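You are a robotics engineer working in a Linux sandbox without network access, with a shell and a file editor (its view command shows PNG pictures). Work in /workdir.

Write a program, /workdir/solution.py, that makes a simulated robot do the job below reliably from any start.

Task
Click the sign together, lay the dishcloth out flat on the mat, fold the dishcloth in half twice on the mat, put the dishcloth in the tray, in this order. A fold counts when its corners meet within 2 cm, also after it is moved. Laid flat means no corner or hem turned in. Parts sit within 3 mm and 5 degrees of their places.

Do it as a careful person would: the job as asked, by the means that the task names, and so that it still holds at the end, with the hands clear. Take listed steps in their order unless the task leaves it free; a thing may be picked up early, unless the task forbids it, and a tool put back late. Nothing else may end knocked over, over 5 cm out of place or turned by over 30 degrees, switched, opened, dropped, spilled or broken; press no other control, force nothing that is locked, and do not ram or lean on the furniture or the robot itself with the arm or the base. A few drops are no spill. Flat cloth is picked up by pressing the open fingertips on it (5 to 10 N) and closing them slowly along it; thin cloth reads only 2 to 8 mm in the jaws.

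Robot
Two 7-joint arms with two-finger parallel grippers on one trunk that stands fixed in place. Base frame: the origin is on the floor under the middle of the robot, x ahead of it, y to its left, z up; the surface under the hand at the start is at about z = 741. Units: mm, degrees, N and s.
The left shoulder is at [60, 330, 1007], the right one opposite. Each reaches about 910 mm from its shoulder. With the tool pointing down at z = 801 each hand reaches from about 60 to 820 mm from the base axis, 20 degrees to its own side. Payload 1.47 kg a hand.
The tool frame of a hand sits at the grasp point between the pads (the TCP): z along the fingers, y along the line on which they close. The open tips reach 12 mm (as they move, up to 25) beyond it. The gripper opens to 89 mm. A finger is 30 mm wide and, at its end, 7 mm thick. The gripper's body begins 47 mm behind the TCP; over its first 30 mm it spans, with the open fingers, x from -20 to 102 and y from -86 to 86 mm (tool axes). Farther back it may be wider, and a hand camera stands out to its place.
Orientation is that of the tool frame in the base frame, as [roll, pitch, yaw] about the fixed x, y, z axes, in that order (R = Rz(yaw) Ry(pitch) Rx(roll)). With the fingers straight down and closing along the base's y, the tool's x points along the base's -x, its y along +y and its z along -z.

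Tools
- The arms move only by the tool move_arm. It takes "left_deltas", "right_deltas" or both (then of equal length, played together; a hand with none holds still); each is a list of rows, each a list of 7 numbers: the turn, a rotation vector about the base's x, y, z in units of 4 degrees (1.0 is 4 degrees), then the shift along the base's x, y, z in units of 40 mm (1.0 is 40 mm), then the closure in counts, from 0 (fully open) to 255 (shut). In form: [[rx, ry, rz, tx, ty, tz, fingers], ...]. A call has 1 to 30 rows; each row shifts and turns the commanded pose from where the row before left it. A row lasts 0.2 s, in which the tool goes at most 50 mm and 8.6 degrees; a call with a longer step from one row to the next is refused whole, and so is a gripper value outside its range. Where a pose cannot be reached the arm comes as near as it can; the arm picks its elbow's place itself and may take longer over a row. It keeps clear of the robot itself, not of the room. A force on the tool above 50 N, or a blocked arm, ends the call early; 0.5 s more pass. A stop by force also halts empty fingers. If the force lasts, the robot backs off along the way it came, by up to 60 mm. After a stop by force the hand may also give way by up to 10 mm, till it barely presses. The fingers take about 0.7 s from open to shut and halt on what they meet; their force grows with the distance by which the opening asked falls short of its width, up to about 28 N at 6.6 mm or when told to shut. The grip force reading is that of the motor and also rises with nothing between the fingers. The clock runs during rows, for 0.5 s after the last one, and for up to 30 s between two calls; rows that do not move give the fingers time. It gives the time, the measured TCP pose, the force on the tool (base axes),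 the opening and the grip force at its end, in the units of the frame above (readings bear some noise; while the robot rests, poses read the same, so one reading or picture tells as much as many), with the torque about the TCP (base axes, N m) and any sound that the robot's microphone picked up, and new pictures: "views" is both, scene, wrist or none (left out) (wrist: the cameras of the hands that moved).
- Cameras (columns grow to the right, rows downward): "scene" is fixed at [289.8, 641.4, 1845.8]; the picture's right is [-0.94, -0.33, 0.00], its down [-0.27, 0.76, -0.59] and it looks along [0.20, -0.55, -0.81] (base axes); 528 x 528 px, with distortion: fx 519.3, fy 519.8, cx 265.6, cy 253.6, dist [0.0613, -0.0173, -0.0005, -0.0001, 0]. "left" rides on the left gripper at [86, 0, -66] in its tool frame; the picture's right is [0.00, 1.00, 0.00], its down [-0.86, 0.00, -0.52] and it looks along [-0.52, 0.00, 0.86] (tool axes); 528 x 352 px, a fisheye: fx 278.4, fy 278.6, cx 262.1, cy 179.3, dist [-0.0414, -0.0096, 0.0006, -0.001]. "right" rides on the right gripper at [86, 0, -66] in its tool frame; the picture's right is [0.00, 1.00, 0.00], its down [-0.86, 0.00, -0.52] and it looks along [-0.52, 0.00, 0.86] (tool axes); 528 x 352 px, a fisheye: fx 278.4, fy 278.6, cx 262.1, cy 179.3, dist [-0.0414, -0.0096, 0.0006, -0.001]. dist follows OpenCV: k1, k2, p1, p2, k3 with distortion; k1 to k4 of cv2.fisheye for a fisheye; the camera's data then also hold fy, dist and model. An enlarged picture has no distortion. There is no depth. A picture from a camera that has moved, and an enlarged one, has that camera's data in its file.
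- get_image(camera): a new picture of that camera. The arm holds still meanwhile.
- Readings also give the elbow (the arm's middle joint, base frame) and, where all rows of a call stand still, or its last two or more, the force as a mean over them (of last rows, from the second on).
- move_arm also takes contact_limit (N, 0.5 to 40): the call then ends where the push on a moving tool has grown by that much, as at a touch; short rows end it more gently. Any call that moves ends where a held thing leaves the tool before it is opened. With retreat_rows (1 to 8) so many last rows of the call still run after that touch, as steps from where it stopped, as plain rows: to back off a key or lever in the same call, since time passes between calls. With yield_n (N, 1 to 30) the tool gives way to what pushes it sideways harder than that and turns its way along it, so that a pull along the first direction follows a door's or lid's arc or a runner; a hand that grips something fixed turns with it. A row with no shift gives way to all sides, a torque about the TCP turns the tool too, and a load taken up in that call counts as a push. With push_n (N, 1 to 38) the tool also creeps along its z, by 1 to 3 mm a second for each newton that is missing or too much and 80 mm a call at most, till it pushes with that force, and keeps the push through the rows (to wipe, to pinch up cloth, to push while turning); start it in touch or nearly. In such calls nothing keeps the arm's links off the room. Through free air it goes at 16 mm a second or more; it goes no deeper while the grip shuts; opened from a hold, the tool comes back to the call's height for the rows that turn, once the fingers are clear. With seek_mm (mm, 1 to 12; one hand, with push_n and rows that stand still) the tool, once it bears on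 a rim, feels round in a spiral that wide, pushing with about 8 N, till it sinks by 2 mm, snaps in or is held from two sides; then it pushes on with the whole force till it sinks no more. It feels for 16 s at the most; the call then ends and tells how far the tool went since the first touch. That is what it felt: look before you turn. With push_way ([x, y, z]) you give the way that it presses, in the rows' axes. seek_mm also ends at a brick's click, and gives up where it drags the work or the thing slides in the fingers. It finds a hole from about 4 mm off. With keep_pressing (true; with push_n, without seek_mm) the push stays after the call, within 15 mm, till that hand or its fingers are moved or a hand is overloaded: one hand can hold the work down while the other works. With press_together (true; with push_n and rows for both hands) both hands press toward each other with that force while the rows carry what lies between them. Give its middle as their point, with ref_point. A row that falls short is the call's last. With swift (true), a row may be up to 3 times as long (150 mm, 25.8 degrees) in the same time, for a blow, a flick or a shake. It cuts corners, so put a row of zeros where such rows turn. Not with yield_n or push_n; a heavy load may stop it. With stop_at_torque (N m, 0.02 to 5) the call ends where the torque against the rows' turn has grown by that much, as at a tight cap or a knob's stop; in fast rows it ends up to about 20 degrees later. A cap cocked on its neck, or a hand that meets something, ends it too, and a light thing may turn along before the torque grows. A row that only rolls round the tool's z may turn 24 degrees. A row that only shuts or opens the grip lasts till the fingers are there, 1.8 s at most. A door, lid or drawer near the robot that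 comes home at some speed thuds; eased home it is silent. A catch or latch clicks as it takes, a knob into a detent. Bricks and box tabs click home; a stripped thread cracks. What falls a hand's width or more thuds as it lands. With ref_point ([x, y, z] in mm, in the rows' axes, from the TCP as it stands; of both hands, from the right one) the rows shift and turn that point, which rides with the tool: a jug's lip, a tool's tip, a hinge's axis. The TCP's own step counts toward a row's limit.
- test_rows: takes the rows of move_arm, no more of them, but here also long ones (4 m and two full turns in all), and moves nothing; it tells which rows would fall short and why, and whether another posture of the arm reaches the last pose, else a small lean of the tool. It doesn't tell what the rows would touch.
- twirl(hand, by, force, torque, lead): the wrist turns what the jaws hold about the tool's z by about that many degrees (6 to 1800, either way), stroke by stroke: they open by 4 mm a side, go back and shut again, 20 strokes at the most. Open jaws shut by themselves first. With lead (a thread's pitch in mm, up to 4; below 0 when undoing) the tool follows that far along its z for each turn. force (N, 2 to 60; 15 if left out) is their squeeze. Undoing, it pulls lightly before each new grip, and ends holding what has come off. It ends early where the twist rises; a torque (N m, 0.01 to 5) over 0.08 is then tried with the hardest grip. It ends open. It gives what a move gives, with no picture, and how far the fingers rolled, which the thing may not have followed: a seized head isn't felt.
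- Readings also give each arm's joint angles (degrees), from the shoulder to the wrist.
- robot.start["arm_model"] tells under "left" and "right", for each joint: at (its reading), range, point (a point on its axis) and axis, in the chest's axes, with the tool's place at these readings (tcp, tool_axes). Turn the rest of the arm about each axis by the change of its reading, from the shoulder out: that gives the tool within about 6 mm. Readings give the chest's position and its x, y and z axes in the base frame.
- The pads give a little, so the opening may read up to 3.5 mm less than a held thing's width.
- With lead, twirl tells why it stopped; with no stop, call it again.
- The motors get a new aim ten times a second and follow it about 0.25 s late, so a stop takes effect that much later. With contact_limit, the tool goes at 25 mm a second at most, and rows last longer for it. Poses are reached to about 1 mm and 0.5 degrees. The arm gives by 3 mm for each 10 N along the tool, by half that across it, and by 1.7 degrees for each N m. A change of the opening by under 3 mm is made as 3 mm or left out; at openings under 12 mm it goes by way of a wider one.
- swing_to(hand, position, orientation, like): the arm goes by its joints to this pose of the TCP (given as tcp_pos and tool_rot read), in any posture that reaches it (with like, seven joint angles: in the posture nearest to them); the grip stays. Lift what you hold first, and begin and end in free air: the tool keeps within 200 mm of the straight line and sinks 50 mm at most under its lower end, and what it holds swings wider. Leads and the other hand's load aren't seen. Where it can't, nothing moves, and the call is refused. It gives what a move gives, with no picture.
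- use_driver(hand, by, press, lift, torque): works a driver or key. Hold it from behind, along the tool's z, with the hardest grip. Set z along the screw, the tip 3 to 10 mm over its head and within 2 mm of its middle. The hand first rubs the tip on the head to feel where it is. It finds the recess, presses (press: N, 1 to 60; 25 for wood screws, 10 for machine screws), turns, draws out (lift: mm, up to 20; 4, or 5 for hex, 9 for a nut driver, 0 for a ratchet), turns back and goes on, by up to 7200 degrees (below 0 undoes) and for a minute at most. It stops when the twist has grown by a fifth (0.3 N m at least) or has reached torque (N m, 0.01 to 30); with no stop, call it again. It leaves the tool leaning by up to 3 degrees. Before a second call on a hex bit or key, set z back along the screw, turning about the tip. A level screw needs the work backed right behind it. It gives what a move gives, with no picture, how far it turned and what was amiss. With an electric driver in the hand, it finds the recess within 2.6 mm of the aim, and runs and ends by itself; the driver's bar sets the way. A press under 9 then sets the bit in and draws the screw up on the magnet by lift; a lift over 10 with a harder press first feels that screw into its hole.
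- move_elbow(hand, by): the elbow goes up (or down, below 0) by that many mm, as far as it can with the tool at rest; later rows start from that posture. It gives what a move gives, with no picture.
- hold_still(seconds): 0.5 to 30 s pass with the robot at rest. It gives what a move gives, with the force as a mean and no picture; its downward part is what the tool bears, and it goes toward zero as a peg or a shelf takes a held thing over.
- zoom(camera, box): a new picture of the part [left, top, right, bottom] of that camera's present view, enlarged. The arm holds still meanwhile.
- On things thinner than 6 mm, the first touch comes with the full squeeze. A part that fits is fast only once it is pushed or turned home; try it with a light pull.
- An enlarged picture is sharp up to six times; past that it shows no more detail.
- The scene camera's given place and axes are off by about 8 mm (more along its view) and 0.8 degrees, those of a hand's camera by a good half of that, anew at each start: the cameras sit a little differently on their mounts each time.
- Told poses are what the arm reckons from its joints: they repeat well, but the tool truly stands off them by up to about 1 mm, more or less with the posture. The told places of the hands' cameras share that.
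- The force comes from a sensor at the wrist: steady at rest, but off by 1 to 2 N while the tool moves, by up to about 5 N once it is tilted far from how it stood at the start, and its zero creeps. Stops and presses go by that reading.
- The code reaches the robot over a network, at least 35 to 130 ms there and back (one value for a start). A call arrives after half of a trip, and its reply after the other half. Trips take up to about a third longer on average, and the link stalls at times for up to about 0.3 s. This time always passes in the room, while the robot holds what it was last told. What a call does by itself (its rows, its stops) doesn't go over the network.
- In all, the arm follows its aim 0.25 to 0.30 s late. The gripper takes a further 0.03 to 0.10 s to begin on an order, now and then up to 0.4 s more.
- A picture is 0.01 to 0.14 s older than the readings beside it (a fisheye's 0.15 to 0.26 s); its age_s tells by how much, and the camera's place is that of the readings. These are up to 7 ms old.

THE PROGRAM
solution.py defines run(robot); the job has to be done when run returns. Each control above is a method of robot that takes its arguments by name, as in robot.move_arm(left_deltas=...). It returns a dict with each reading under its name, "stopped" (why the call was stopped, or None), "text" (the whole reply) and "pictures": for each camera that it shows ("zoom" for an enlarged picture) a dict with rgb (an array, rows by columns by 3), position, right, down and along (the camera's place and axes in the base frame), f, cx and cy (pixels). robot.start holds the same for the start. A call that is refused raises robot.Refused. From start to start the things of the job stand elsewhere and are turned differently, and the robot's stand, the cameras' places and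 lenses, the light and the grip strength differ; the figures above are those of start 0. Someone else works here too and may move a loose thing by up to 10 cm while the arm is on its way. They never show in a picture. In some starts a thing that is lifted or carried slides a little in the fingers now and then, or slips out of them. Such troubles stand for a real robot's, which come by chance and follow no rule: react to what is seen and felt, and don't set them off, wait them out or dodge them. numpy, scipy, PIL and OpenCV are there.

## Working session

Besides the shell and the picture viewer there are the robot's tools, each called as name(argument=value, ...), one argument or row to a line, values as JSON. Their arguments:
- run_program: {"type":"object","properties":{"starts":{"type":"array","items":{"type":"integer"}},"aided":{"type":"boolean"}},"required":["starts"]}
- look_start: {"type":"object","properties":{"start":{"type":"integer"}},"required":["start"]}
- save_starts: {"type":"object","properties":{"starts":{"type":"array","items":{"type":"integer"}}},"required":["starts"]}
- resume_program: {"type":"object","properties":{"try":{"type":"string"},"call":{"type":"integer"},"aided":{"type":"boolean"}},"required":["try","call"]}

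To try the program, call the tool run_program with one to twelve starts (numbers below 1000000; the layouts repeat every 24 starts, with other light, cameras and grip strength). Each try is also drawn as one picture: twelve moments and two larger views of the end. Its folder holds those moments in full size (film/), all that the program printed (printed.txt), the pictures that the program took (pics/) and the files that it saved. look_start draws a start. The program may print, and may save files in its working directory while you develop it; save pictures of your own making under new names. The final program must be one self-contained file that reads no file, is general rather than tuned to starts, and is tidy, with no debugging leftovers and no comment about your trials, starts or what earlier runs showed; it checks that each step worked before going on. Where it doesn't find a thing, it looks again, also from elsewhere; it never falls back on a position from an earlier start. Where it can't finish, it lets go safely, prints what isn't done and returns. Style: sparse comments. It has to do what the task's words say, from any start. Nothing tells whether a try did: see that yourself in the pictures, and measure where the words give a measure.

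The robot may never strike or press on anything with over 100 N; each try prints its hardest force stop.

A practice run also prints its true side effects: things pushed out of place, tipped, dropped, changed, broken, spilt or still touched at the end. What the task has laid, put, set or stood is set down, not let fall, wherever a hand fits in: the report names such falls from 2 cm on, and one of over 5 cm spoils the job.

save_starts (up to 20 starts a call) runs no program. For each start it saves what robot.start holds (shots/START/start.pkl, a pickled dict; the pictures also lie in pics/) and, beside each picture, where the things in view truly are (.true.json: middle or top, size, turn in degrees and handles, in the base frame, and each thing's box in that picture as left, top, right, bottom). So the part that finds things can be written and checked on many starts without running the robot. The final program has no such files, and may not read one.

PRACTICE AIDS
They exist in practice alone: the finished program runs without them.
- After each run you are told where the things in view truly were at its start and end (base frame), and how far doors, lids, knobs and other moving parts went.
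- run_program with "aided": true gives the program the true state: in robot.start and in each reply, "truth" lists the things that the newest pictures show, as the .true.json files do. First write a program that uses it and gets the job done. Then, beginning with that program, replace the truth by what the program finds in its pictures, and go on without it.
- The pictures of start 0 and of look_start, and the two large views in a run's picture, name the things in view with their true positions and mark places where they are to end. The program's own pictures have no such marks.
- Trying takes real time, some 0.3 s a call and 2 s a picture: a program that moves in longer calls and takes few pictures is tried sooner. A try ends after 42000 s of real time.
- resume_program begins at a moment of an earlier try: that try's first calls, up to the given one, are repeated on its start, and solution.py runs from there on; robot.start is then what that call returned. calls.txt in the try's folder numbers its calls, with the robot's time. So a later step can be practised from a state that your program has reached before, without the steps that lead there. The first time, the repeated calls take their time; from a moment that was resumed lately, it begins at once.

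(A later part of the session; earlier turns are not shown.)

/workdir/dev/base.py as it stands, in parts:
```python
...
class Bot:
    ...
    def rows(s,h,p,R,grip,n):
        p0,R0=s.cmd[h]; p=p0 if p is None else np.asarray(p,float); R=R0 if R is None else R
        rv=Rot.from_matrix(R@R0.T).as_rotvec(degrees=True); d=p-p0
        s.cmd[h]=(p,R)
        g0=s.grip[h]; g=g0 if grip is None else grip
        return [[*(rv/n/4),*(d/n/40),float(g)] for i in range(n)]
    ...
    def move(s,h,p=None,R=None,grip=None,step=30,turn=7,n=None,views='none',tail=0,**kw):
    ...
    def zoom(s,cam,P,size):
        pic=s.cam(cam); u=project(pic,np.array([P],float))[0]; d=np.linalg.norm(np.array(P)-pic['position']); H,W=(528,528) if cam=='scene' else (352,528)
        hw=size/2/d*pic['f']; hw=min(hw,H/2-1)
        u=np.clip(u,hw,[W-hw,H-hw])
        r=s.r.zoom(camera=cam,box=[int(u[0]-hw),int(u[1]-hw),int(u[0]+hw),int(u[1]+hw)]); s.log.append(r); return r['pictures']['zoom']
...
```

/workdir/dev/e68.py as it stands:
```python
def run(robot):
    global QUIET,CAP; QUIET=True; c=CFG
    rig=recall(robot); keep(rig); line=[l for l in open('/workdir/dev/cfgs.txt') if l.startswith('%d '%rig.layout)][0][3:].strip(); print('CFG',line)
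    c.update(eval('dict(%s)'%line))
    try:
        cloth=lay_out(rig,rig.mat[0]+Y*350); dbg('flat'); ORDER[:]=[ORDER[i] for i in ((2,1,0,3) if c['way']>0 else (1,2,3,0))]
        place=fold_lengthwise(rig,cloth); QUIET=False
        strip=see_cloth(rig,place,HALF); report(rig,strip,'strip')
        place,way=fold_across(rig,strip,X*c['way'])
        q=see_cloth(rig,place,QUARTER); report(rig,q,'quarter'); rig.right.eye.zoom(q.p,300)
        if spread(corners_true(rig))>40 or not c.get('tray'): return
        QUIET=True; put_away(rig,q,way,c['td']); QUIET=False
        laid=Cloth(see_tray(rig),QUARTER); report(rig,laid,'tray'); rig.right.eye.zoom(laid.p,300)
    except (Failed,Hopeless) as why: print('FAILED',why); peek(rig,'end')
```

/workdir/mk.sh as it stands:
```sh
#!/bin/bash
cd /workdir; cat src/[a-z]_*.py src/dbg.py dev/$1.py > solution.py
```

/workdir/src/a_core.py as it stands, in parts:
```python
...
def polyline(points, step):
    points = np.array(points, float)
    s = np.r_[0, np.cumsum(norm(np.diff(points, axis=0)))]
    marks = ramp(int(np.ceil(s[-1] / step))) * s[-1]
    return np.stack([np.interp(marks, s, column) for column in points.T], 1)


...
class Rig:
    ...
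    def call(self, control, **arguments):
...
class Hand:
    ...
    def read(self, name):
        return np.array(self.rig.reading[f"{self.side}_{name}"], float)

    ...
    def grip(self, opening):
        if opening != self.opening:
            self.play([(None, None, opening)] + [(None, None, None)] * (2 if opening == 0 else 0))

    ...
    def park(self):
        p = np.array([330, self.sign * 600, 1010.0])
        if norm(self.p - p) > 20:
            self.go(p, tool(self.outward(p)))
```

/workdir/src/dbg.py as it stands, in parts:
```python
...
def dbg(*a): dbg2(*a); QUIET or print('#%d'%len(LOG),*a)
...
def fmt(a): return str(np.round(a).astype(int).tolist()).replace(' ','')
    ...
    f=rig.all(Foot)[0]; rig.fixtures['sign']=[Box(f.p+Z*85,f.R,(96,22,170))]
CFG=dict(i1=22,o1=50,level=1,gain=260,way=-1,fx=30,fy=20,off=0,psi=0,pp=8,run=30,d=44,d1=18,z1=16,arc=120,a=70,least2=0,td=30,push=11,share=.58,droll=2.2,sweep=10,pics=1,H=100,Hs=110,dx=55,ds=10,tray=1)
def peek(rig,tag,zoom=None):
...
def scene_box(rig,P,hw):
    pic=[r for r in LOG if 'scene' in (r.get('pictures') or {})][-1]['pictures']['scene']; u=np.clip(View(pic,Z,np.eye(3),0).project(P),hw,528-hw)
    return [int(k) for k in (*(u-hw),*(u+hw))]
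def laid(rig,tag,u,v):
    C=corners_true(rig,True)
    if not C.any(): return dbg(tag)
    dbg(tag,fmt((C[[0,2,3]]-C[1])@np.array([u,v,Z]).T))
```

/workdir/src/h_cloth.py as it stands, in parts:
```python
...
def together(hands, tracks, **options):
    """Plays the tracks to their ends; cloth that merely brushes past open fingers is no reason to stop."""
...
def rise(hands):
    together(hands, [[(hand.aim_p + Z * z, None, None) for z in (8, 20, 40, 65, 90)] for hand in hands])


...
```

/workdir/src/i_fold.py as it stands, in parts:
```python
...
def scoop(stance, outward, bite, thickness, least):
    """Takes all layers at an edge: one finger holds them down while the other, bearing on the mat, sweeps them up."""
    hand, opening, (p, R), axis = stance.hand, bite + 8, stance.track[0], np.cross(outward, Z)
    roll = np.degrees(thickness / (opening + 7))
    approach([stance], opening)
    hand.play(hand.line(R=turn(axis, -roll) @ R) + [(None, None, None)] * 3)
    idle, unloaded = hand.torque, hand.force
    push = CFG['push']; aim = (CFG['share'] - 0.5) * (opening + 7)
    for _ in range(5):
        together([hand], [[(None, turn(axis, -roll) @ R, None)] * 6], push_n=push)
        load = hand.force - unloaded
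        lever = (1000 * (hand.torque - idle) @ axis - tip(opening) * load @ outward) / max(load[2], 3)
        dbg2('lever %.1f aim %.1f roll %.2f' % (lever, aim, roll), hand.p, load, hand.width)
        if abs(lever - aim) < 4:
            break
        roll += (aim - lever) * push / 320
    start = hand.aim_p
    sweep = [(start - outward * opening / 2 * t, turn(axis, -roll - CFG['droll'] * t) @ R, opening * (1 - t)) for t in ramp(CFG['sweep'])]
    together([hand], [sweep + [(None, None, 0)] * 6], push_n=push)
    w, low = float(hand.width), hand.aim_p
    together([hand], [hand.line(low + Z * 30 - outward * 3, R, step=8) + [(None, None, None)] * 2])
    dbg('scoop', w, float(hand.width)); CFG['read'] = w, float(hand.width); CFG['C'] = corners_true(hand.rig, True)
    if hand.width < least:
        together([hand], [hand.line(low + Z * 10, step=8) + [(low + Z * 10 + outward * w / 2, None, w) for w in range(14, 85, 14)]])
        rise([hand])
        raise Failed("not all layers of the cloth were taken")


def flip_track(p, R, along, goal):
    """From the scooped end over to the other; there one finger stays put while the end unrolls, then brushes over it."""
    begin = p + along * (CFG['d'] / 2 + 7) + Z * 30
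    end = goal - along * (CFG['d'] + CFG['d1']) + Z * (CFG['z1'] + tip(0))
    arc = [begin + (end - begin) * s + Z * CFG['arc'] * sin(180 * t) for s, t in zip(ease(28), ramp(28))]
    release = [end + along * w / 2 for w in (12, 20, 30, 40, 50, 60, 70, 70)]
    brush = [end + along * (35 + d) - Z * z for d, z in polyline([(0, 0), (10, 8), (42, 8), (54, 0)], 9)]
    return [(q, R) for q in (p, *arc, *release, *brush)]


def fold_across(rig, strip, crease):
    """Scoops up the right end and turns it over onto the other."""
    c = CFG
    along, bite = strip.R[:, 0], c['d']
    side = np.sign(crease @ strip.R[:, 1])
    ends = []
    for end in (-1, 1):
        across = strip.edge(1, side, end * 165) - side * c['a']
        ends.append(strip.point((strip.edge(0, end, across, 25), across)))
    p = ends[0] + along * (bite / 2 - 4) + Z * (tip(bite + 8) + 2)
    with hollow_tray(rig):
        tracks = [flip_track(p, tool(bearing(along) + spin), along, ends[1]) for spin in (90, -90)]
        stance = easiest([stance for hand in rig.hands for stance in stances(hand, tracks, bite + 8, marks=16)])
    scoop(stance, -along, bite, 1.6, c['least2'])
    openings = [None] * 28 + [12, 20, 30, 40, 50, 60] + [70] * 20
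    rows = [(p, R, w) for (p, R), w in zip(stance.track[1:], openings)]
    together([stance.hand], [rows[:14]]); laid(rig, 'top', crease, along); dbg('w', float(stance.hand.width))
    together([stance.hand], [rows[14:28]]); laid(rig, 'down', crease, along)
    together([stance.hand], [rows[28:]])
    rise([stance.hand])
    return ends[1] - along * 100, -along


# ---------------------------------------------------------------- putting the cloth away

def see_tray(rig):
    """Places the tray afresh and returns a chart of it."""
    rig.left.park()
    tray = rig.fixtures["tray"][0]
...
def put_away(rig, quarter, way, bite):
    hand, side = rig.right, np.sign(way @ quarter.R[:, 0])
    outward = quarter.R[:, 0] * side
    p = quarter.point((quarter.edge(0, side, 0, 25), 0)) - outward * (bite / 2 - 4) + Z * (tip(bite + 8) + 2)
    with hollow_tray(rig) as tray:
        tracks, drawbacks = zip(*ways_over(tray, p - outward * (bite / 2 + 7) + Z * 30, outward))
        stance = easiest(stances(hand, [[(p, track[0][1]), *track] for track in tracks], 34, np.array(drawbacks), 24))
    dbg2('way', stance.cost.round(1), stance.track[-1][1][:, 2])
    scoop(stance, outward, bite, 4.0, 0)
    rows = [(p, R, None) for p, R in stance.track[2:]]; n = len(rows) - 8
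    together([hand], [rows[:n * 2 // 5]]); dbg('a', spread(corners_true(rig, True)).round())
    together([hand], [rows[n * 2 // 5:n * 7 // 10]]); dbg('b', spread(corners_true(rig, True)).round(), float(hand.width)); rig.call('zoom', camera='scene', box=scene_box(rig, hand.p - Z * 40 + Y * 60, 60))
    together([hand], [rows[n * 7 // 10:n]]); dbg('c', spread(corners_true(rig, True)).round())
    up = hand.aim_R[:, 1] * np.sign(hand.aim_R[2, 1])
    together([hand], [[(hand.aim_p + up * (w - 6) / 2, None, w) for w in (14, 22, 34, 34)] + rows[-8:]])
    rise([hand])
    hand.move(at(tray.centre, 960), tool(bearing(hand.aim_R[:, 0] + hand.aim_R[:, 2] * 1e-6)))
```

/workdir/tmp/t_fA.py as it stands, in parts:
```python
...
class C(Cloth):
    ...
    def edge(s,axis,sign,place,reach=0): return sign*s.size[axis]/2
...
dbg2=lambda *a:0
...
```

```bash
cd /workdir; python - <<'E'
s=open('src/i_fold.py').read()
s=s.replace("""    brush = [end + along * (35 + d) - Z * z for d, z in polyline([(0, 0), (10, 8), (42, 8), (54, 0)], 9)]""","""    brush = [end + along * (35 + d) - Z * z for d, z in polyline([(0, 0), (10, CFG['z1'] - CFG['zb']), (CFG['lb'], CFG['z1'] - CFG['zb']), (CFG['lb'] + 12, 0)], 9)]""")
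s=s.replace("""        across = strip.edge(1, side, end * 165) - side * c['a']
""","""        across = strip.edge(1, side, end * 165) - side * (c['a'] + c['sh'] * (end > 0))
""")
s=s.replace("roll += (aim - lever) * push / 320","roll += np.clip(aim - lever, -20, 20) * push / 220")
s=s.replace("scoop(stance, -along, bite, 1.6, c['least2'])","scoop(stance, -along, bite, 2.2, c['least2'])").replace("scoop(stance, outward, bite, 4.0, 0)","scoop(stance, outward, bite, 3.4, 0)")
s=s.replace("""laid(rig, 'down', crease, along)
    together([stance.hand], [rows[28:]])
    rise([stance.hand])
""","""laid(rig, 'down', crease, along)
    together([stance.hand], [rows[28:36]]); laid(rig, 'open', crease, along)
    together([stance.hand], [rows[36:]])
    rise([stance.hand])
    if c['pat']:
        hand = stance.hand; laid(rig, 'brushed', crease, along); hand.grip(0)
        for a in c['pat']:
            spot = ends[1] - crease * a - along * 10
            hand.move(spot + Z * 70); hand.move(spot + Z * 40, step=10); together([hand], [[(None, None, None)] * 8], push_n=8); dbg2('pat', hand.p, hand.force); hand.move(hand.aim_p + Z * 40, step=10)
        rise([hand])
""")
open('src/i_fold.py','w').write(s)
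s=open('src/dbg.py').read()
s=s.replace("CFG=dict(","CFG=dict(sh=8,zb=8,lb=42,pat=(),").replace("dx=55","dx=78")
s=s.replace("    dbg(tag,fmt((C[[0,2,3]]-C[1])@np.array([u,v,Z]).T))","    dbg(tag,fmt((C[[0,2,3]]-C[1])@np.array([u,v,Z]).T),'y%.0f'%(C[1]-rig.mat[0])[1])")
open('src/dbg.py','w').write(s)
s=open('src/i_fold.py').read().replace("laid(rig, 'top', crease, along); dbg('w', float(stance.hand.width))","QUIETLY(laid, rig, 'top', crease, along)")
open('src/i_fold.py','w').write(s)
open('src/dbg.py','a').write('''def QUIETLY(f,*a):
    global QUIET
    q,QUIET=QUIET,True; f(*a); QUIET=q
''')
s=open('dev/e68.py').read().replace("rig.right.eye.zoom(q.p,300)","rig.right.park(); rig.call('zoom',camera='scene',box=scene_box(rig,q.p+Y*70,45))")
open('dev/e68.py','w').write(s)
E
cat > dev/cfgs.txt <<'E'
72 fx=0,fy=10,pat=(50,)
73 fx=0,fy=30,d1=26,pat=(50,0)
74 fx=0,fy=75,zb=5
75 fy=45,a=82
76 fx=30,fy=10,d1=26
77 fx=30,fy=10,way=1,psi=16
78 fx=30,fy=10,a=94,d1=24
79 fy=45,way=1,psi=16,d1=24
80 fx=30,fy=10,zb=12
81 fx=30
82 fx=0,fy=10,d=40,d1=24
83 fx=30,fy=20,d=50,d1=18
E
./mk.sh e68;  python tmp/t_fA.py "fy=10,fx=0" "(0,2,4,6,10)"| cut -c1-110
```

```text
0 [490,-98] tray [56,-444]| [(0.2, -90), (0.2, 89)] | r 0.1 0 | r 17.2 0
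2 [492,-100] tray [122,-348]| [(0.1, -90), (5.9, 89)] | FAIL | r 16.4 0
4 [438,-148] tray [44,-432]| [(0.1, -90), (0.7, 89)] | r 0.1 0 | r 16.8 0
6 [440,54] tray [36,-446]| [(0.3, -90), (0.2, 89)] | l 0.1 0 | r 17.3 0
10 [490,-48] tray [100,-422]| [(0.2, -90), (0.2, 89)] | r 0.1 0 | r 16.6 0
```

run_program(
  starts=[72,73,74,75,76,77,78,79,80,82,83],
  aided=true,
)

```text
start 72: the program ran to its end; ended at 237 s after 131 calls; force stops 0; side effects: none; picture: runs/127_start72/film.png
truly, at the start (base frame, mm): card frame middle [678.0, -317.0, 769.0], turned -164.0 degrees; offer card middle [693.0, 149.0, 778.0], turned -87.0 degrees; header clip middle [689.0, 272.0, 755.0], turned 82.0 degrees; sign post middle [685.0, -209.0, 749.0], turned 176.0 degrees; sign post middle [670.0, -111.0, 749.0], turned 98.0 degrees; dishcloth middle [458.0, 253.0, 739.0], its own corners [[316.0, 462.0, 741.0], [273.0, 199.0, 674.0], [592.0, 52.0, 742.0], [691.0, 315.0, 741.0]], 100% lying open; mat top [490.0, -100.0, 741.0], turned -90.0 degrees; show tray top [545.0, -543.0, 744.0], turned -80.0 degrees
truly, at the end (base frame, mm): card frame middle [678.0, -317.0, 769.0], turned -164.0 degrees; offer card middle [693.0, 149.0, 778.0], turned -87.0 degrees; header clip middle [689.0, 272.0, 755.0], turned 82.0 degrees; sign post middle [685.0, -209.0, 749.0], turned 176.0 degrees; sign post middle [670.0, -111.0, 749.0], turned 98.0 degrees; dishcloth middle [549.0, -546.0, 749.0], its own corners [[595.0, -441.0, 758.0], [590.0, -438.0, 748.0], [589.0, -435.0, 746.0], [592.0, -440.0, 745.0]], 27% lying open; mat top [490.0, -100.0, 741.0], turned -90.0 degrees; show tray top [545.0, -543.0, 744.0], turned -80.0 degrees; tray middle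 [545.0, -543.0, 771.0], turned -80.0 degrees
CFG fx=0,fy=10,pat=(50,)
#61 strip m0.93 a0.99 yaw 90 B-T left,right [0,-5] [4,-8]
#69 scoop 8.5 6.5
#74 down [[0,-5,-2],[1,-74,12],[2,-72,7]] y206
#76 open [[0,-4,-2],[-4,-1,3],[-2,-10,16]] y205
#79 brushed [[0,-5,-2],[-5,-2,0],[1,5,10]] y207
#99 quarter m0.95 a1.01 yaw 90 [[0,-5,-2],[-5,-2,0],[1,5,8]] SPREAD 14
#130 tray m0.93 a0.99 yaw 102 [[-2,-6,-1],[0,-3,2],[-5,-7,12]] SPREAD 15

start 73: the program ran to its end; ended at 237 s after 133 calls; force stops 0; side effects: none; picture: runs/127_start73/film.png
truly, at the start (base frame, mm): card frame middle [697.0, -111.0, 769.0], turned 155.0 degrees; offer card middle [720.0, 269.0, 778.0], turned -76.0 degrees; header clip middle [720.0, 394.0, 755.0], turned -136.0 degrees; sign post middle [685.0, 221.0, 750.0], turned -93.0 degrees; sign post middle [765.0, 160.0, 749.0], turned -97.0 degrees; dishcloth middle [477.0, 346.0, 741.0], its own corners [[274.0, 496.0, 736.0], [271.0, 214.0, 738.0], [672.0, 204.0, 741.0], [676.0, 479.0, 741.0]], 100% lying open; mat top [490.0, 0.0, 741.0], turned -90.0 degrees; show tray top [533.0, -393.0, 744.0], turned -91.0 degrees; card block middle [718.0, 269.0, 750.0], turned -76.0 degrees; tray middle [533.0, -393.0, 771.0], turned -91.0 degrees; sign foot middle [715.0, 100.0, 752.0], turned -90.0 degrees
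truly, at the end (base frame, mm): card frame middle [697.0, -111.0, 769.0], turned 155.0 degrees; offer card middle [720.0, 269.0, 778.0], turned -75.0 degrees; header clip middle [720.0, 394.0, 755.0], turned -136.0 degrees; sign post middle [651.0, 222.0, 750.0], turned 95.0 degrees; sign post middle [765.0, 160.0, 749.0], turned -97.0 degrees; dishcloth middle [512.0, -393.0, 750.0], its own corners [[594.0, -322.0, 750.0], [582.0, -303.0, 748.0], [577.0, -292.0, 747.0], [576.0, -293.0, 745.0]], 27% lying open; mat top [490.0, 0.0, 741.0], turned -90.0 degrees; show tray top [533.0, -393.0, 744.0], turned -91.0 degrees; tray middle [533.0, -393.0, 771.0], turned -91.0 degrees
CFG fx=0,fy=30,d1=26,pat=(50,0)
#58 strip m0.94 a0.99 yaw 88 B-T left,right [-1,-8] [4,-7]
#68 scoop 6.5 5.9
#73 down [[-1,-8,0],[-11,-73,10],[-4,-78,6]] y225
#75 open [[-1,-8,-1],[-4,-6,3],[-1,-11,13]] y225
#78 brushed [[-1,-7,-1],[-5,-6,2],[-3,-6,5]] y229
#101 quarter m0.96 a1.01 yaw 90 [[-1,-8,-1],[-6,-7,2],[-4,-7,4]] SPREAD 9
#132 tray m0.93 a0.99 yaw 90 [[1,-1,-2],[-5,-11,1],[-17,-30,3]] SPREAD 35

start 74: the program ran to its end; ended at 231 s after 125 calls; force stops 0; side effects: none; picture: runs/127_start74/film.png
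truly, at the start (base frame, mm): card frame middle [746.0, -218.0, 768.0], turned 42.0 degrees; offer card middle [724.0, 163.0, 778.0], turned -62.0 degrees; header clip middle [749.0, 254.0, 755.0], turned -138.0 degrees; sign post middle [667.0, -189.0, 749.0], turned -68.0 degrees; dishcloth middle [449.0, 237.0, 739.0], its own corners [[273.0, 397.0, 711.0], [276.0, 119.0, 690.0], [634.0, 90.0, 742.0], [655.0, 361.0, 741.0]], 95% lying open; mat top [490.0, -100.0, 741.0], turned -90.0 degrees; show tray top [610.0, -449.0, 744.0], turned -94.0 degrees; card block middle [723.0, 162.0, 750.0], turned -62.0 degrees; sign foot middle [715.0, 0.0, 752.0], turned -90.0 degrees
truly, at the end (base frame, mm): card frame middle [746.0, -218.0, 768.0], turned 42.0 degrees; offer card middle [724.0, 163.0, 778.0], turned -62.0 degrees; header clip middle [749.0, 254.0, 755.0], turned -138.0 degrees; sign post middle [615.0, 198.0, 749.0], turned 124.0 degrees; sign post middle [667.0, -189.0, 749.0], turned -68.0 degrees; dishcloth middle [587.0, -451.0, 749.0], its own corners [[632.0, -347.0, 759.0], [632.0, -346.0, 753.0], [624.0, -340.0, 756.0], [629.0, -345.0, 748.0]], 27% lying open; mat top [490.0, -100.0, 741.0], turned -90.0 degrees; show tray top [610.0, -449.0, 744.0], turned -94.0 degrees; tray middle [610.0, -449.0, 771.0], turned -94.0 degrees
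CFG fx=0,fy=75,zb=5
#63 strip m0.93 a0.97 yaw 90 B-T left,right [-2,-5] [4,-6]
#72 scoop 6.0 5.5
#77 down [[-2,-5,-1],[-7,-74,12],[-6,-73,7]] y268
#79 open [[-2,-5,-1],[-8,-3,0],[-6,-9,17]] y269
#93 quarter m0.93 a0.98 yaw 94 [[-2,-5,-1],[-10,-4,1],[-5,1,11]] SPREAD 14
#124 tray m0.91 a0.97 yaw 105 [[-4,-6,-8],[-6,-8,-3],[-6,-9,3]] SPREAD 12

start 75: the program ran to its end; ended at 236 s after 125 calls; force stops 0; side effects: none; picture: runs/127_start75/film.png
truly, at the start (base frame, mm): card frame middle [620.0, -316.0, 769.0], turned -156.0 degrees; offer card middle [679.0, 106.0, 778.0], turned -88.0 degrees; header clip middle [637.0, 122.0, 755.0], turned -90.0 degrees; sign post middle [657.0, -143.0, 749.0], turned 165.0 degrees; sign post middle [663.0, -226.0, 749.0], turned -94.0 degrees; dishcloth middle [408.0, 213.0, 740.0], its own corners [[218.0, 345.0, 702.0], [217.0, 64.0, 725.0], [614.0, 87.0, 741.0], [593.0, 368.0, 741.0]], 100% lying open; mat top [440.0, -150.0, 741.0], turned -90.0 degrees; show tray top [544.0, -545.0, 744.0], turned -101.0 degrees; card block middle [677.0, 106.0, 750.0], turned -88.0 degrees; sign foot middle [665.0, -50.0, 752.0], turned -90.0 degrees; leaflet middle [838.0, -18.0, 873.0], turned -98.0 degrees
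truly, at the end (base frame, mm): card frame middle [620.0, -316.0, 769.0], turned -156.0 degrees; offer card middle [679.0, 106.0, 778.0], turned -88.0 degrees; header clip middle [637.0, 122.0, 755.0], turned -90.0 degrees; sign post middle [657.0, -143.0, 749.0], turned 165.0 degrees; sign post middle [663.0, -226.0, 749.0], turned -94.0 degrees; dishcloth middle [514.0, -541.0, 749.0], its own corners [[573.0, -458.0, 763.0], [562.0, -444.0, 755.0], [556.0, -432.0, 765.0], [559.0, -433.0, 762.0]], 28% lying open; mat top [440.0, -150.0, 741.0], turned -90.0 degrees; show tray top [544.0, -545.0, 744.0], turned -101.0 degrees; tray middle [544.0, -545.0, 771.0], turned -101.0 degrees
CFG fy=45,a=82
#64 strip m0.93 a0.98 yaw 88 B-T left,right [0,-4] [5,-6]
#75 scoop 7.9 6.3
#80 down [[0,-5,-1],[-1,-75,24],[-2,-66,12]] y241
#82 open [[0,-5,-2],[-3,-6,2],[-1,-23,20]] y241
#95 quarter m0.95 a0.99 yaw 90 [[0,-6,-2],[-4,-7,2],[-1,-17,16]] SPREAD 23
#124 tray m0.94 a1.01 yaw 100 [[-3,-2,-3],[-4,-13,-10],[-12,-29,-2]] SPREAD 31

start 76: the program ran to its end; ended at 277 s after 151 calls; force stops 0; side effects: none; picture: runs/127_start76/film.png
truly, at the start (base frame, mm): card frame middle [619.0, -209.0, 769.0], turned 18.0 degrees; offer card middle [644.0, 78.0, 778.0], turned -92.0 degrees; header clip middle [706.0, 148.0, 755.0], turned 96.0 degrees; sign post middle [659.0, -328.0, 749.0], turned 115.0 degrees; sign post middle [742.0, -320.0, 749.0], turned -153.0 degrees; dishcloth middle [402.0, 270.0, 739.0], its own corners [[249.0, 472.0, 741.0], [223.0, 204.0, 671.0], [547.0, 77.0, 742.0], [631.0, 345.0, 741.0]], 100% lying open; mat top [440.0, -150.0, 741.0], turned -90.0 degrees; show tray top [490.0, -585.0, 744.0], turned -92.0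 degrees
truly, at the end (base frame, mm): card frame middle [619.0, -209.0, 769.0], turned 18.0 degrees; offer card middle [644.0, 78.0, 778.0], turned -92.0 degrees; header clip middle [706.0, 148.0, 755.0], turned 96.0 degrees; sign post middle [659.0, -328.0, 749.0], turned 115.0 degrees; sign post middle [742.0, -320.0, 749.0], turned -153.0 degrees; dishcloth middle [459.0, -578.0, 749.0], its own corners [[533.0, -491.0, 758.0], [530.0, -493.0, 749.0], [524.0, -481.0, 750.0], [526.0, -481.0, 749.0]], 27% lying open; mat top [440.0, -150.0, 741.0], turned -90.0 degrees; show tray top [490.0, -585.0, 744.0], turned -92.0 degrees; tray middle [490.0, -585.0, 771.0], turned -92.0 degrees
CFG fx=30,fy=10,d1=26
#85 strip m0.93 a0.99 yaw 90 B-T left,right [-2,-1] [4,-6]
#96 scoop 7.6 6.9
#101 down [[-2,-1,-1],[-7,-74,14],[-3,-75,5]] y207
#103 open [[-2,-1,-1],[-2,-4,2],[2,-9,14]] y207
#118 quarter m0.95 a1.01 yaw 92 [[-2,-1,-1],[-3,-4,1],[3,2,10]] SPREAD 12
#150 tray m0.94 a1.00 yaw 88 [[-2,0,-1],[-7,-12,-1],[-9,-10,8]] SPREAD 16

start 77: the program ran to its end; ended at 216 s after 118 calls; force stops 0; side effects: none; picture: runs/127_start77/film.png
truly, at the start (base frame, mm): card frame middle [683.0, -55.0, 768.0], turned -178.0 degrees; offer card middle [697.0, 162.0, 778.0], turned -103.0 degrees; header clip middle [634.0, 251.0, 755.0], turned 95.0 degrees; sign post middle [738.0, -223.0, 749.0], turned 125.0 degrees; sign post middle [677.0, -166.0, 749.0], turned -86.0 degrees; dishcloth middle [400.0, 307.0, 739.0], its own corners [[221.0, 406.0, 675.0], [227.0, 132.0, 738.0], [622.0, 213.0, 741.0], [561.0, 488.0, 741.0]], 100% lying open; mat top [440.0, -50.0, 741.0], turned -90.0 degrees; show tray top [524.0, -487.0, 744.0],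 turned -81.0 degrees; sign foot middle [665.0, 50.0, 752.0], turned -90.0 degrees; card block middle [696.0, 162.0, 750.0], turned -103.0 degrees; tray middle [524.0, -487.0, 771.0], turned -81.0 degrees
truly, at the end (base frame, mm): card frame middle [683.0, -55.0, 768.0], turned -178.0 degrees; offer card middle [697.0, 162.0, 778.0], turned -103.0 degrees; header clip middle [634.0, 251.0, 755.0], turned 95.0 degrees; sign post middle [738.0, -223.0, 749.0], turned 125.0 degrees; sign post middle [677.0, -166.0, 749.0], turned -86.0 degrees; dishcloth middle [544.0, -484.0, 748.0], its own corners [[474.0, -382.0, 762.0], [475.0, -397.0, 753.0], [473.0, -397.0, 745.0], [471.0, -396.0, 747.0]], 27% lying open; mat top [440.0, -50.0, 741.0], turned -90.0 degrees; show tray top [524.0, -487.0, 744.0], turned -81.0 degrees; tray middle [524.0, -487.0, 771.0], turned -81.0 degrees
CFG fx=30,fy=10,way=1,psi=16
#58 strip m0.94 a0.99 yaw 90 B-T left,right [4,-4] [-1,2]
#65 scoop 6.5 5.1
#70 down [[4,-2,-2],[-3,-76,15],[2,-81,10]] y207
#72 open [[4,-2,-2],[-4,-68,18],[3,-84,9]] y207
#86 quarter m0.98 a1.03 yaw 90 [[4,-2,-2],[2,18,6],[14,2,14]] SPREAD 22
#117 tray m0.93 a0.98 yaw 92 [[2,-1,-2],[4,14,15],[4,-1,6]] SPREAD 23

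start 78: the program ran to its end; ended at 242 s after 125 calls; force stops 0; side effects: none; picture: runs/127_start78/film.png
truly, at the start (base frame, mm): card frame middle [730.0, -184.0, 768.0], turned 11.0 degrees; offer card middle [705.0, 273.0, 778.0], turned -88.0 degrees; header clip middle [632.0, 271.0, 755.0], turned 58.0 degrees; sign post middle [732.0, 163.0, 749.0], turned -108.0 degrees; sign post middle [698.0, 32.0, 749.0], turned -12.0 degrees; dishcloth middle [421.0, 375.0, 740.0], its own corners [[241.0, 553.0, 741.0], [213.0, 275.0, 709.0], [593.0, 205.0, 742.0], [638.0, 483.0, 741.0]], 100% lying open; mat top [440.0, 50.0, 741.0], turned -90.0 degrees; show tray top [475.0, -394.0, 744.0], turned -90.0 degrees; tray middle [475.0, -394.0, 771.0], turned -90.0 degrees; sign foot middle [665.0, 150.0, 752.0], turned -90.0 degrees; card block middle [703.0, 273.0, 750.0], turned -88.0 degrees
truly, at the end (base frame, mm): card frame middle [730.0, -184.0, 768.0], turned 11.0 degrees; offer card middle [705.0, 273.0, 778.0], turned -88.0 degrees; header clip middle [632.0, 271.0, 755.0], turned 58.0 degrees; sign post middle [732.0, 163.0, 749.0], turned -108.0 degrees; sign post middle [698.0, 32.0, 749.0], turned -12.0 degrees; dishcloth middle [460.0, -393.0, 749.0], its own corners [[535.0, -315.0, 764.0], [530.0, -305.0, 752.0], [527.0, -291.0, 747.0], [528.0, -294.0, 745.0]], 27% lying open; mat top [440.0, 50.0, 741.0], turned -90.0 degrees; show tray top [475.0, -394.0, 744.0], turned -90.0 degrees; tray middle [475.0, -394.0, 771.0], turned -90.0 degrees
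CFG fx=30,fy=10,a=94,d1=24
#60 strip m0.95 a1.00 yaw 88 B-T left,right [-1,-6] [5,-7]
#71 scoop 8.8 6.9
#76 down [[-1,-6,-1],[2,-56,15],[2,-50,7]] y197
#78 open [[-1,-6,-1],[-1,-5,8],[2,-21,21]] y199
#90 quarter m0.97 a1.00 yaw 92 [[-2,-6,-1],[-2,-4,8],[1,-11,19]] SPREAD 22
#124 tray m0.94 a1.00 yaw 90 [[-1,-3,-2],[-3,-14,5],[-8,-24,17]] SPREAD 30

start 79: the program ran to its end; ended at 246 s after 129 calls; force stops 0; side effects: none; picture: runs/127_start79/film.png
truly, at the start (base frame, mm): card frame middle [712.0, -244.0, 768.0], turned 175.0 degrees; offer card middle [581.0, 219.0, 778.0], turned -60.0 degrees; header clip middle [592.0, 334.0, 755.0], turned -137.0 degrees; sign post middle [651.0, -147.0, 749.0], turned -98.0 degrees; sign post middle [597.0, -94.0, 749.0], turned 95.0 degrees; dishcloth middle [361.0, 337.0, 739.0], its own corners [[212.0, 542.0, 741.0], [173.0, 276.0, 679.0], [502.0, 141.0, 742.0], [592.0, 407.0, 741.0]], 100% lying open; mat top [390.0, -50.0, 741.0], turned -90.0 degrees; show tray top [499.0, -434.0, 744.0], turned -95.0 degrees; card block middle [579.0, 218.0, 750.0], turned -60.0 degrees; sign foot middle [615.0, 50.0, 752.0], turned -90.0 degrees; leaflet middle [812.0, 90.0, 873.0], turned -90.0 degrees
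truly, at the end (base frame, mm): card frame middle [712.0, -244.0, 768.0], turned 175.0 degrees; offer card middle [581.0, 219.0, 778.0], turned -60.0 degrees; header clip middle [585.0, 335.0, 755.0], turned -144.0 degrees; sign post middle [651.0, -147.0, 749.0], turned -98.0 degrees; sign post middle [597.0, -94.0, 749.0], turned 95.0 degrees; dishcloth middle [472.0, -424.0, 749.0], its own corners [[423.0, -313.0, 770.0], [410.0, -336.0, 753.0], [417.0, -329.0, 746.0], [419.0, -322.0, 755.0]], 28% lying open; mat top [390.0, -50.0, 741.0], turned -90.0 degrees; show tray top [499.0, -434.0, 744.0], turned -95.0 degrees; tray middle [499.0, -434.0, 771.0], turned -95.0 degrees
CFG fy=45,way=1,psi=16,d1=24
#60 strip m0.94 a0.98 yaw 90 B-T left,right [3,-10] [1,2]
#75 scoop 6.9 4.8
#80 down [[4,-8,-2],[-2,-79,14],[-2,-77,7]] y242
#82 open [[4,-7,-2],[-4,-70,23],[-3,-74,20]] y244
#94 quarter m0.96 a0.99 yaw 90 [[4,-7,-2],[0,15,5],[13,3,13]] SPREAD 23
#128 tray m0.93 a1.00 yaw 84 [[-1,-7,-9],[3,9,15],[-7,-15,-2]] SPREAD 31

start 80: the program ran to its end; ended at 274 s after 146 calls; force stops 0; side effects: none; picture: runs/127_start80/film.png
truly, at the start (base frame, mm): card frame middle [684.0, -127.0, 768.0], turned -114.0 degrees; offer card middle [679.0, 257.0, 778.0], turned -88.0 degrees; header clip middle [702.0, 403.0, 755.0], turned 6.0 degrees; sign post middle [610.0, 261.0, 749.0], turned -27.0 degrees; sign post middle [803.0, -183.0, 749.0], turned 130.0 degrees; dishcloth middle [409.0, 314.0, 740.0], its own corners [[273.0, 526.0, 741.0], [222.0, 265.0, 677.0], [545.0, 121.0, 742.0], [633.0, 347.0, 741.0]], 97% lying open; mat top [440.0, 0.0, 741.0], turned -90.0 degrees; show tray top [522.0, -421.0, 744.0], turned -87.0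 degrees; card block middle [677.0, 256.0, 750.0], turned -88.0 degrees; sign foot middle [665.0, 100.0, 752.0], turned -90.0 degrees; tray middle [522.0, -421.0, 771.0], turned -87.0 degrees
truly, at the end (base frame, mm): card frame middle [684.0, -127.0, 768.0], turned -114.0 degrees; offer card middle [679.0, 257.0, 778.0], turned -88.0 degrees; header clip middle [702.0, 403.0, 755.0], turned 6.0 degrees; sign post middle [610.0, 261.0, 749.0], turned -27.0 degrees; sign post middle [803.0, -183.0, 749.0], turned 130.0 degrees; dishcloth middle [489.0, -421.0, 749.0], its own corners [[548.0, -319.0, 756.0], [551.0, -323.0, 747.0], [540.0, -319.0, 747.0], [542.0, -323.0, 745.0]], 27% lying open; mat top [440.0, 0.0, 741.0], turned -90.0 degrees; show tray top [522.0, -421.0, 744.0], turned -87.0 degrees; tray middle [522.0, -421.0, 771.0], turned -87.0 degrees
CFG fx=30,fy=10,zb=12
#84 strip m0.93 a0.99 yaw 90 B-T left,right [1,-4] [4,-6]
#95 scoop 7.6 6.4
#100 down [[1,-4,-2],[-6,-62,17],[-2,-60,5]] y200
#102 open [[2,-5,-2],[-6,5,1],[-1,-1,16]] y201
#114 quarter m0.96 a1.03 yaw 90 [[1,-5,-1],[-8,6,2],[2,16,8]] SPREAD 23
#145 tray m0.91 a0.97 yaw 96 [[-2,-4,-2],[-11,-5,0],[-8,-1,9]] SPREAD 13

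start 82: the program ran to its end; ended at 226 s after 123 calls; force stops 0; side effects: none; picture: runs/127_start82/film.png
truly, at the start (base frame, mm): card frame middle [700.0, -240.0, 768.0], turned -79.0 degrees; offer card middle [743.0, 162.0, 778.0], turned -100.0 degrees; header clip middle [721.0, 269.0, 755.0], turned -3.0 degrees; sign post middle [676.0, -98.0, 750.0], turned -20.0 degrees; sign post middle [767.0, -70.0, 749.0], turned 109.0 degrees; dishcloth middle [461.0, 312.0, 740.0], its own corners [[267.0, 431.0, 698.0], [274.0, 153.0, 736.0], [673.0, 198.0, 741.0], [637.0, 477.0, 741.0]], 100% lying open; mat top [490.0, -50.0, 741.0], turned -90.0 degrees; show tray top [592.0, -472.0, 744.0], turned -91.0 degrees; sign foot middle [715.0, 50.0, 752.0], turned -90.0 degrees
truly, at the end (base frame, mm): card frame middle [700.0, -240.0, 768.0], turned -79.0 degrees; offer card middle [743.0, 162.0, 778.0], turned -100.0 degrees; header clip middle [721.0, 269.0, 755.0], turned -3.0 degrees; sign post middle [676.0, -98.0, 750.0], turned -20.0 degrees; sign post middle [767.0, -70.0, 749.0], turned 109.0 degrees; dishcloth middle [561.0, -472.0, 749.0], its own corners [[613.0, -367.0, 759.0], [612.0, -368.0, 752.0], [604.0, -364.0, 754.0], [607.0, -369.0, 745.0]], 28% lying open; mat top [490.0, -50.0, 741.0], turned -90.0 degrees; show tray top [592.0, -472.0, 744.0], turned -91.0 degrees; tray middle [592.0, -472.0, 771.0], turned -91.0 degrees
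CFG fx=0,fy=10,d=40,d1=24
#60 strip m0.95 a1.00 yaw 90 B-T left,right [0,-4] [3,-6]
#69 scoop 7.2 6.0
#74 down [[0,-4,-1],[0,-74,16],[0,-69,9]] y205
#76 open [[0,-4,-2],[-3,-1,4],[-2,-11,16]] y205
#90 quarter m0.96 a1.01 yaw 90 [[0,-4,-2],[-5,-1,0],[0,6,9]] SPREAD 15
#122 tray m0.92 a0.97 yaw 102 [[-2,-6,-9],[-7,-6,-2],[-8,-5,5]] SPREAD 15

start 83: the program ran to its end; ended at 227 s after 125 calls; force stops 0; side effects: none; picture: runs/127_start83/film.png
truly, at the start (base frame, mm): card frame middle [715.0, -44.0, 768.0], turned 104.0 degrees; offer card middle [625.0, 317.0, 778.0], turned -119.0 degrees; header clip middle [758.0, 407.0, 755.0], turned -20.0 degrees; sign post middle [694.0, -169.0, 749.0], turned -71.0 degrees; sign post middle [615.0, 53.0, 750.0], turned -17.0 degrees; dishcloth middle [400.0, 460.0, 739.0], its own corners [[233.0, 651.0, 740.0], [225.0, 379.0, 673.0], [556.0, 276.0, 742.0], [623.0, 549.0, 741.0]], 99% lying open; mat top [440.0, 50.0, 741.0], turned -90.0 degrees; show tray top [565.0, -367.0, 744.0], turned -94.0 degrees; card block middle [623.0, 318.0, 750.0], turned -119.0 degrees; tray middle [565.0, -367.0, 771.0], turned -94.0 degrees; sign foot middle [665.0, 150.0, 752.0], turned -90.0 degrees
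truly, at the end (base frame, mm): card frame middle [715.0, -44.0, 768.0], turned 104.0 degrees; offer card middle [625.0, 317.0, 778.0], turned -119.0 degrees; header clip middle [758.0, 407.0, 755.0], turned -20.0 degrees; sign post middle [694.0, -169.0, 749.0], turned -71.0 degrees; sign post middle [615.0, 53.0, 750.0], turned -17.0 degrees; dishcloth middle [541.0, -364.0, 750.0], its own corners [[615.0, -331.0, 755.0], [611.0, -311.0, 772.0], [598.0, -264.0, 748.0], [600.0, -266.0, 745.0]], 27% lying open; mat top [440.0, 50.0, 741.0], turned -90.0 degrees; show tray top [565.0, -367.0, 744.0], turned -94.0 degrees; tray middle [565.0, -367.0, 771.0], turned -94.0 degrees; stock carton middle [870.0, -470.0, 795.0], turned -90.0 degrees
CFG fx=30,fy=20,d=50,d1=18
#62 strip m0.93 a0.98 yaw 90 B-T left,right [0,-2] [4,-7]
#73 scoop 3.1 3.1
#78 down [[0,-2,-2],[24,-75,10],[3,-69,14]] y211
#80 open [[0,-2,-2],[3,21,5],[-5,-14,17]] y211
#92 quarter m0.96 a1.02 yaw 94 [[0,-2,-2],[-2,21,-3],[-3,10,10]] SPREAD 23
#124 tray m0.88 a0.96 yaw 95 [[-2,-2,-3],[-9,-48,24],[-11,-68,7]] SPREAD 69
```

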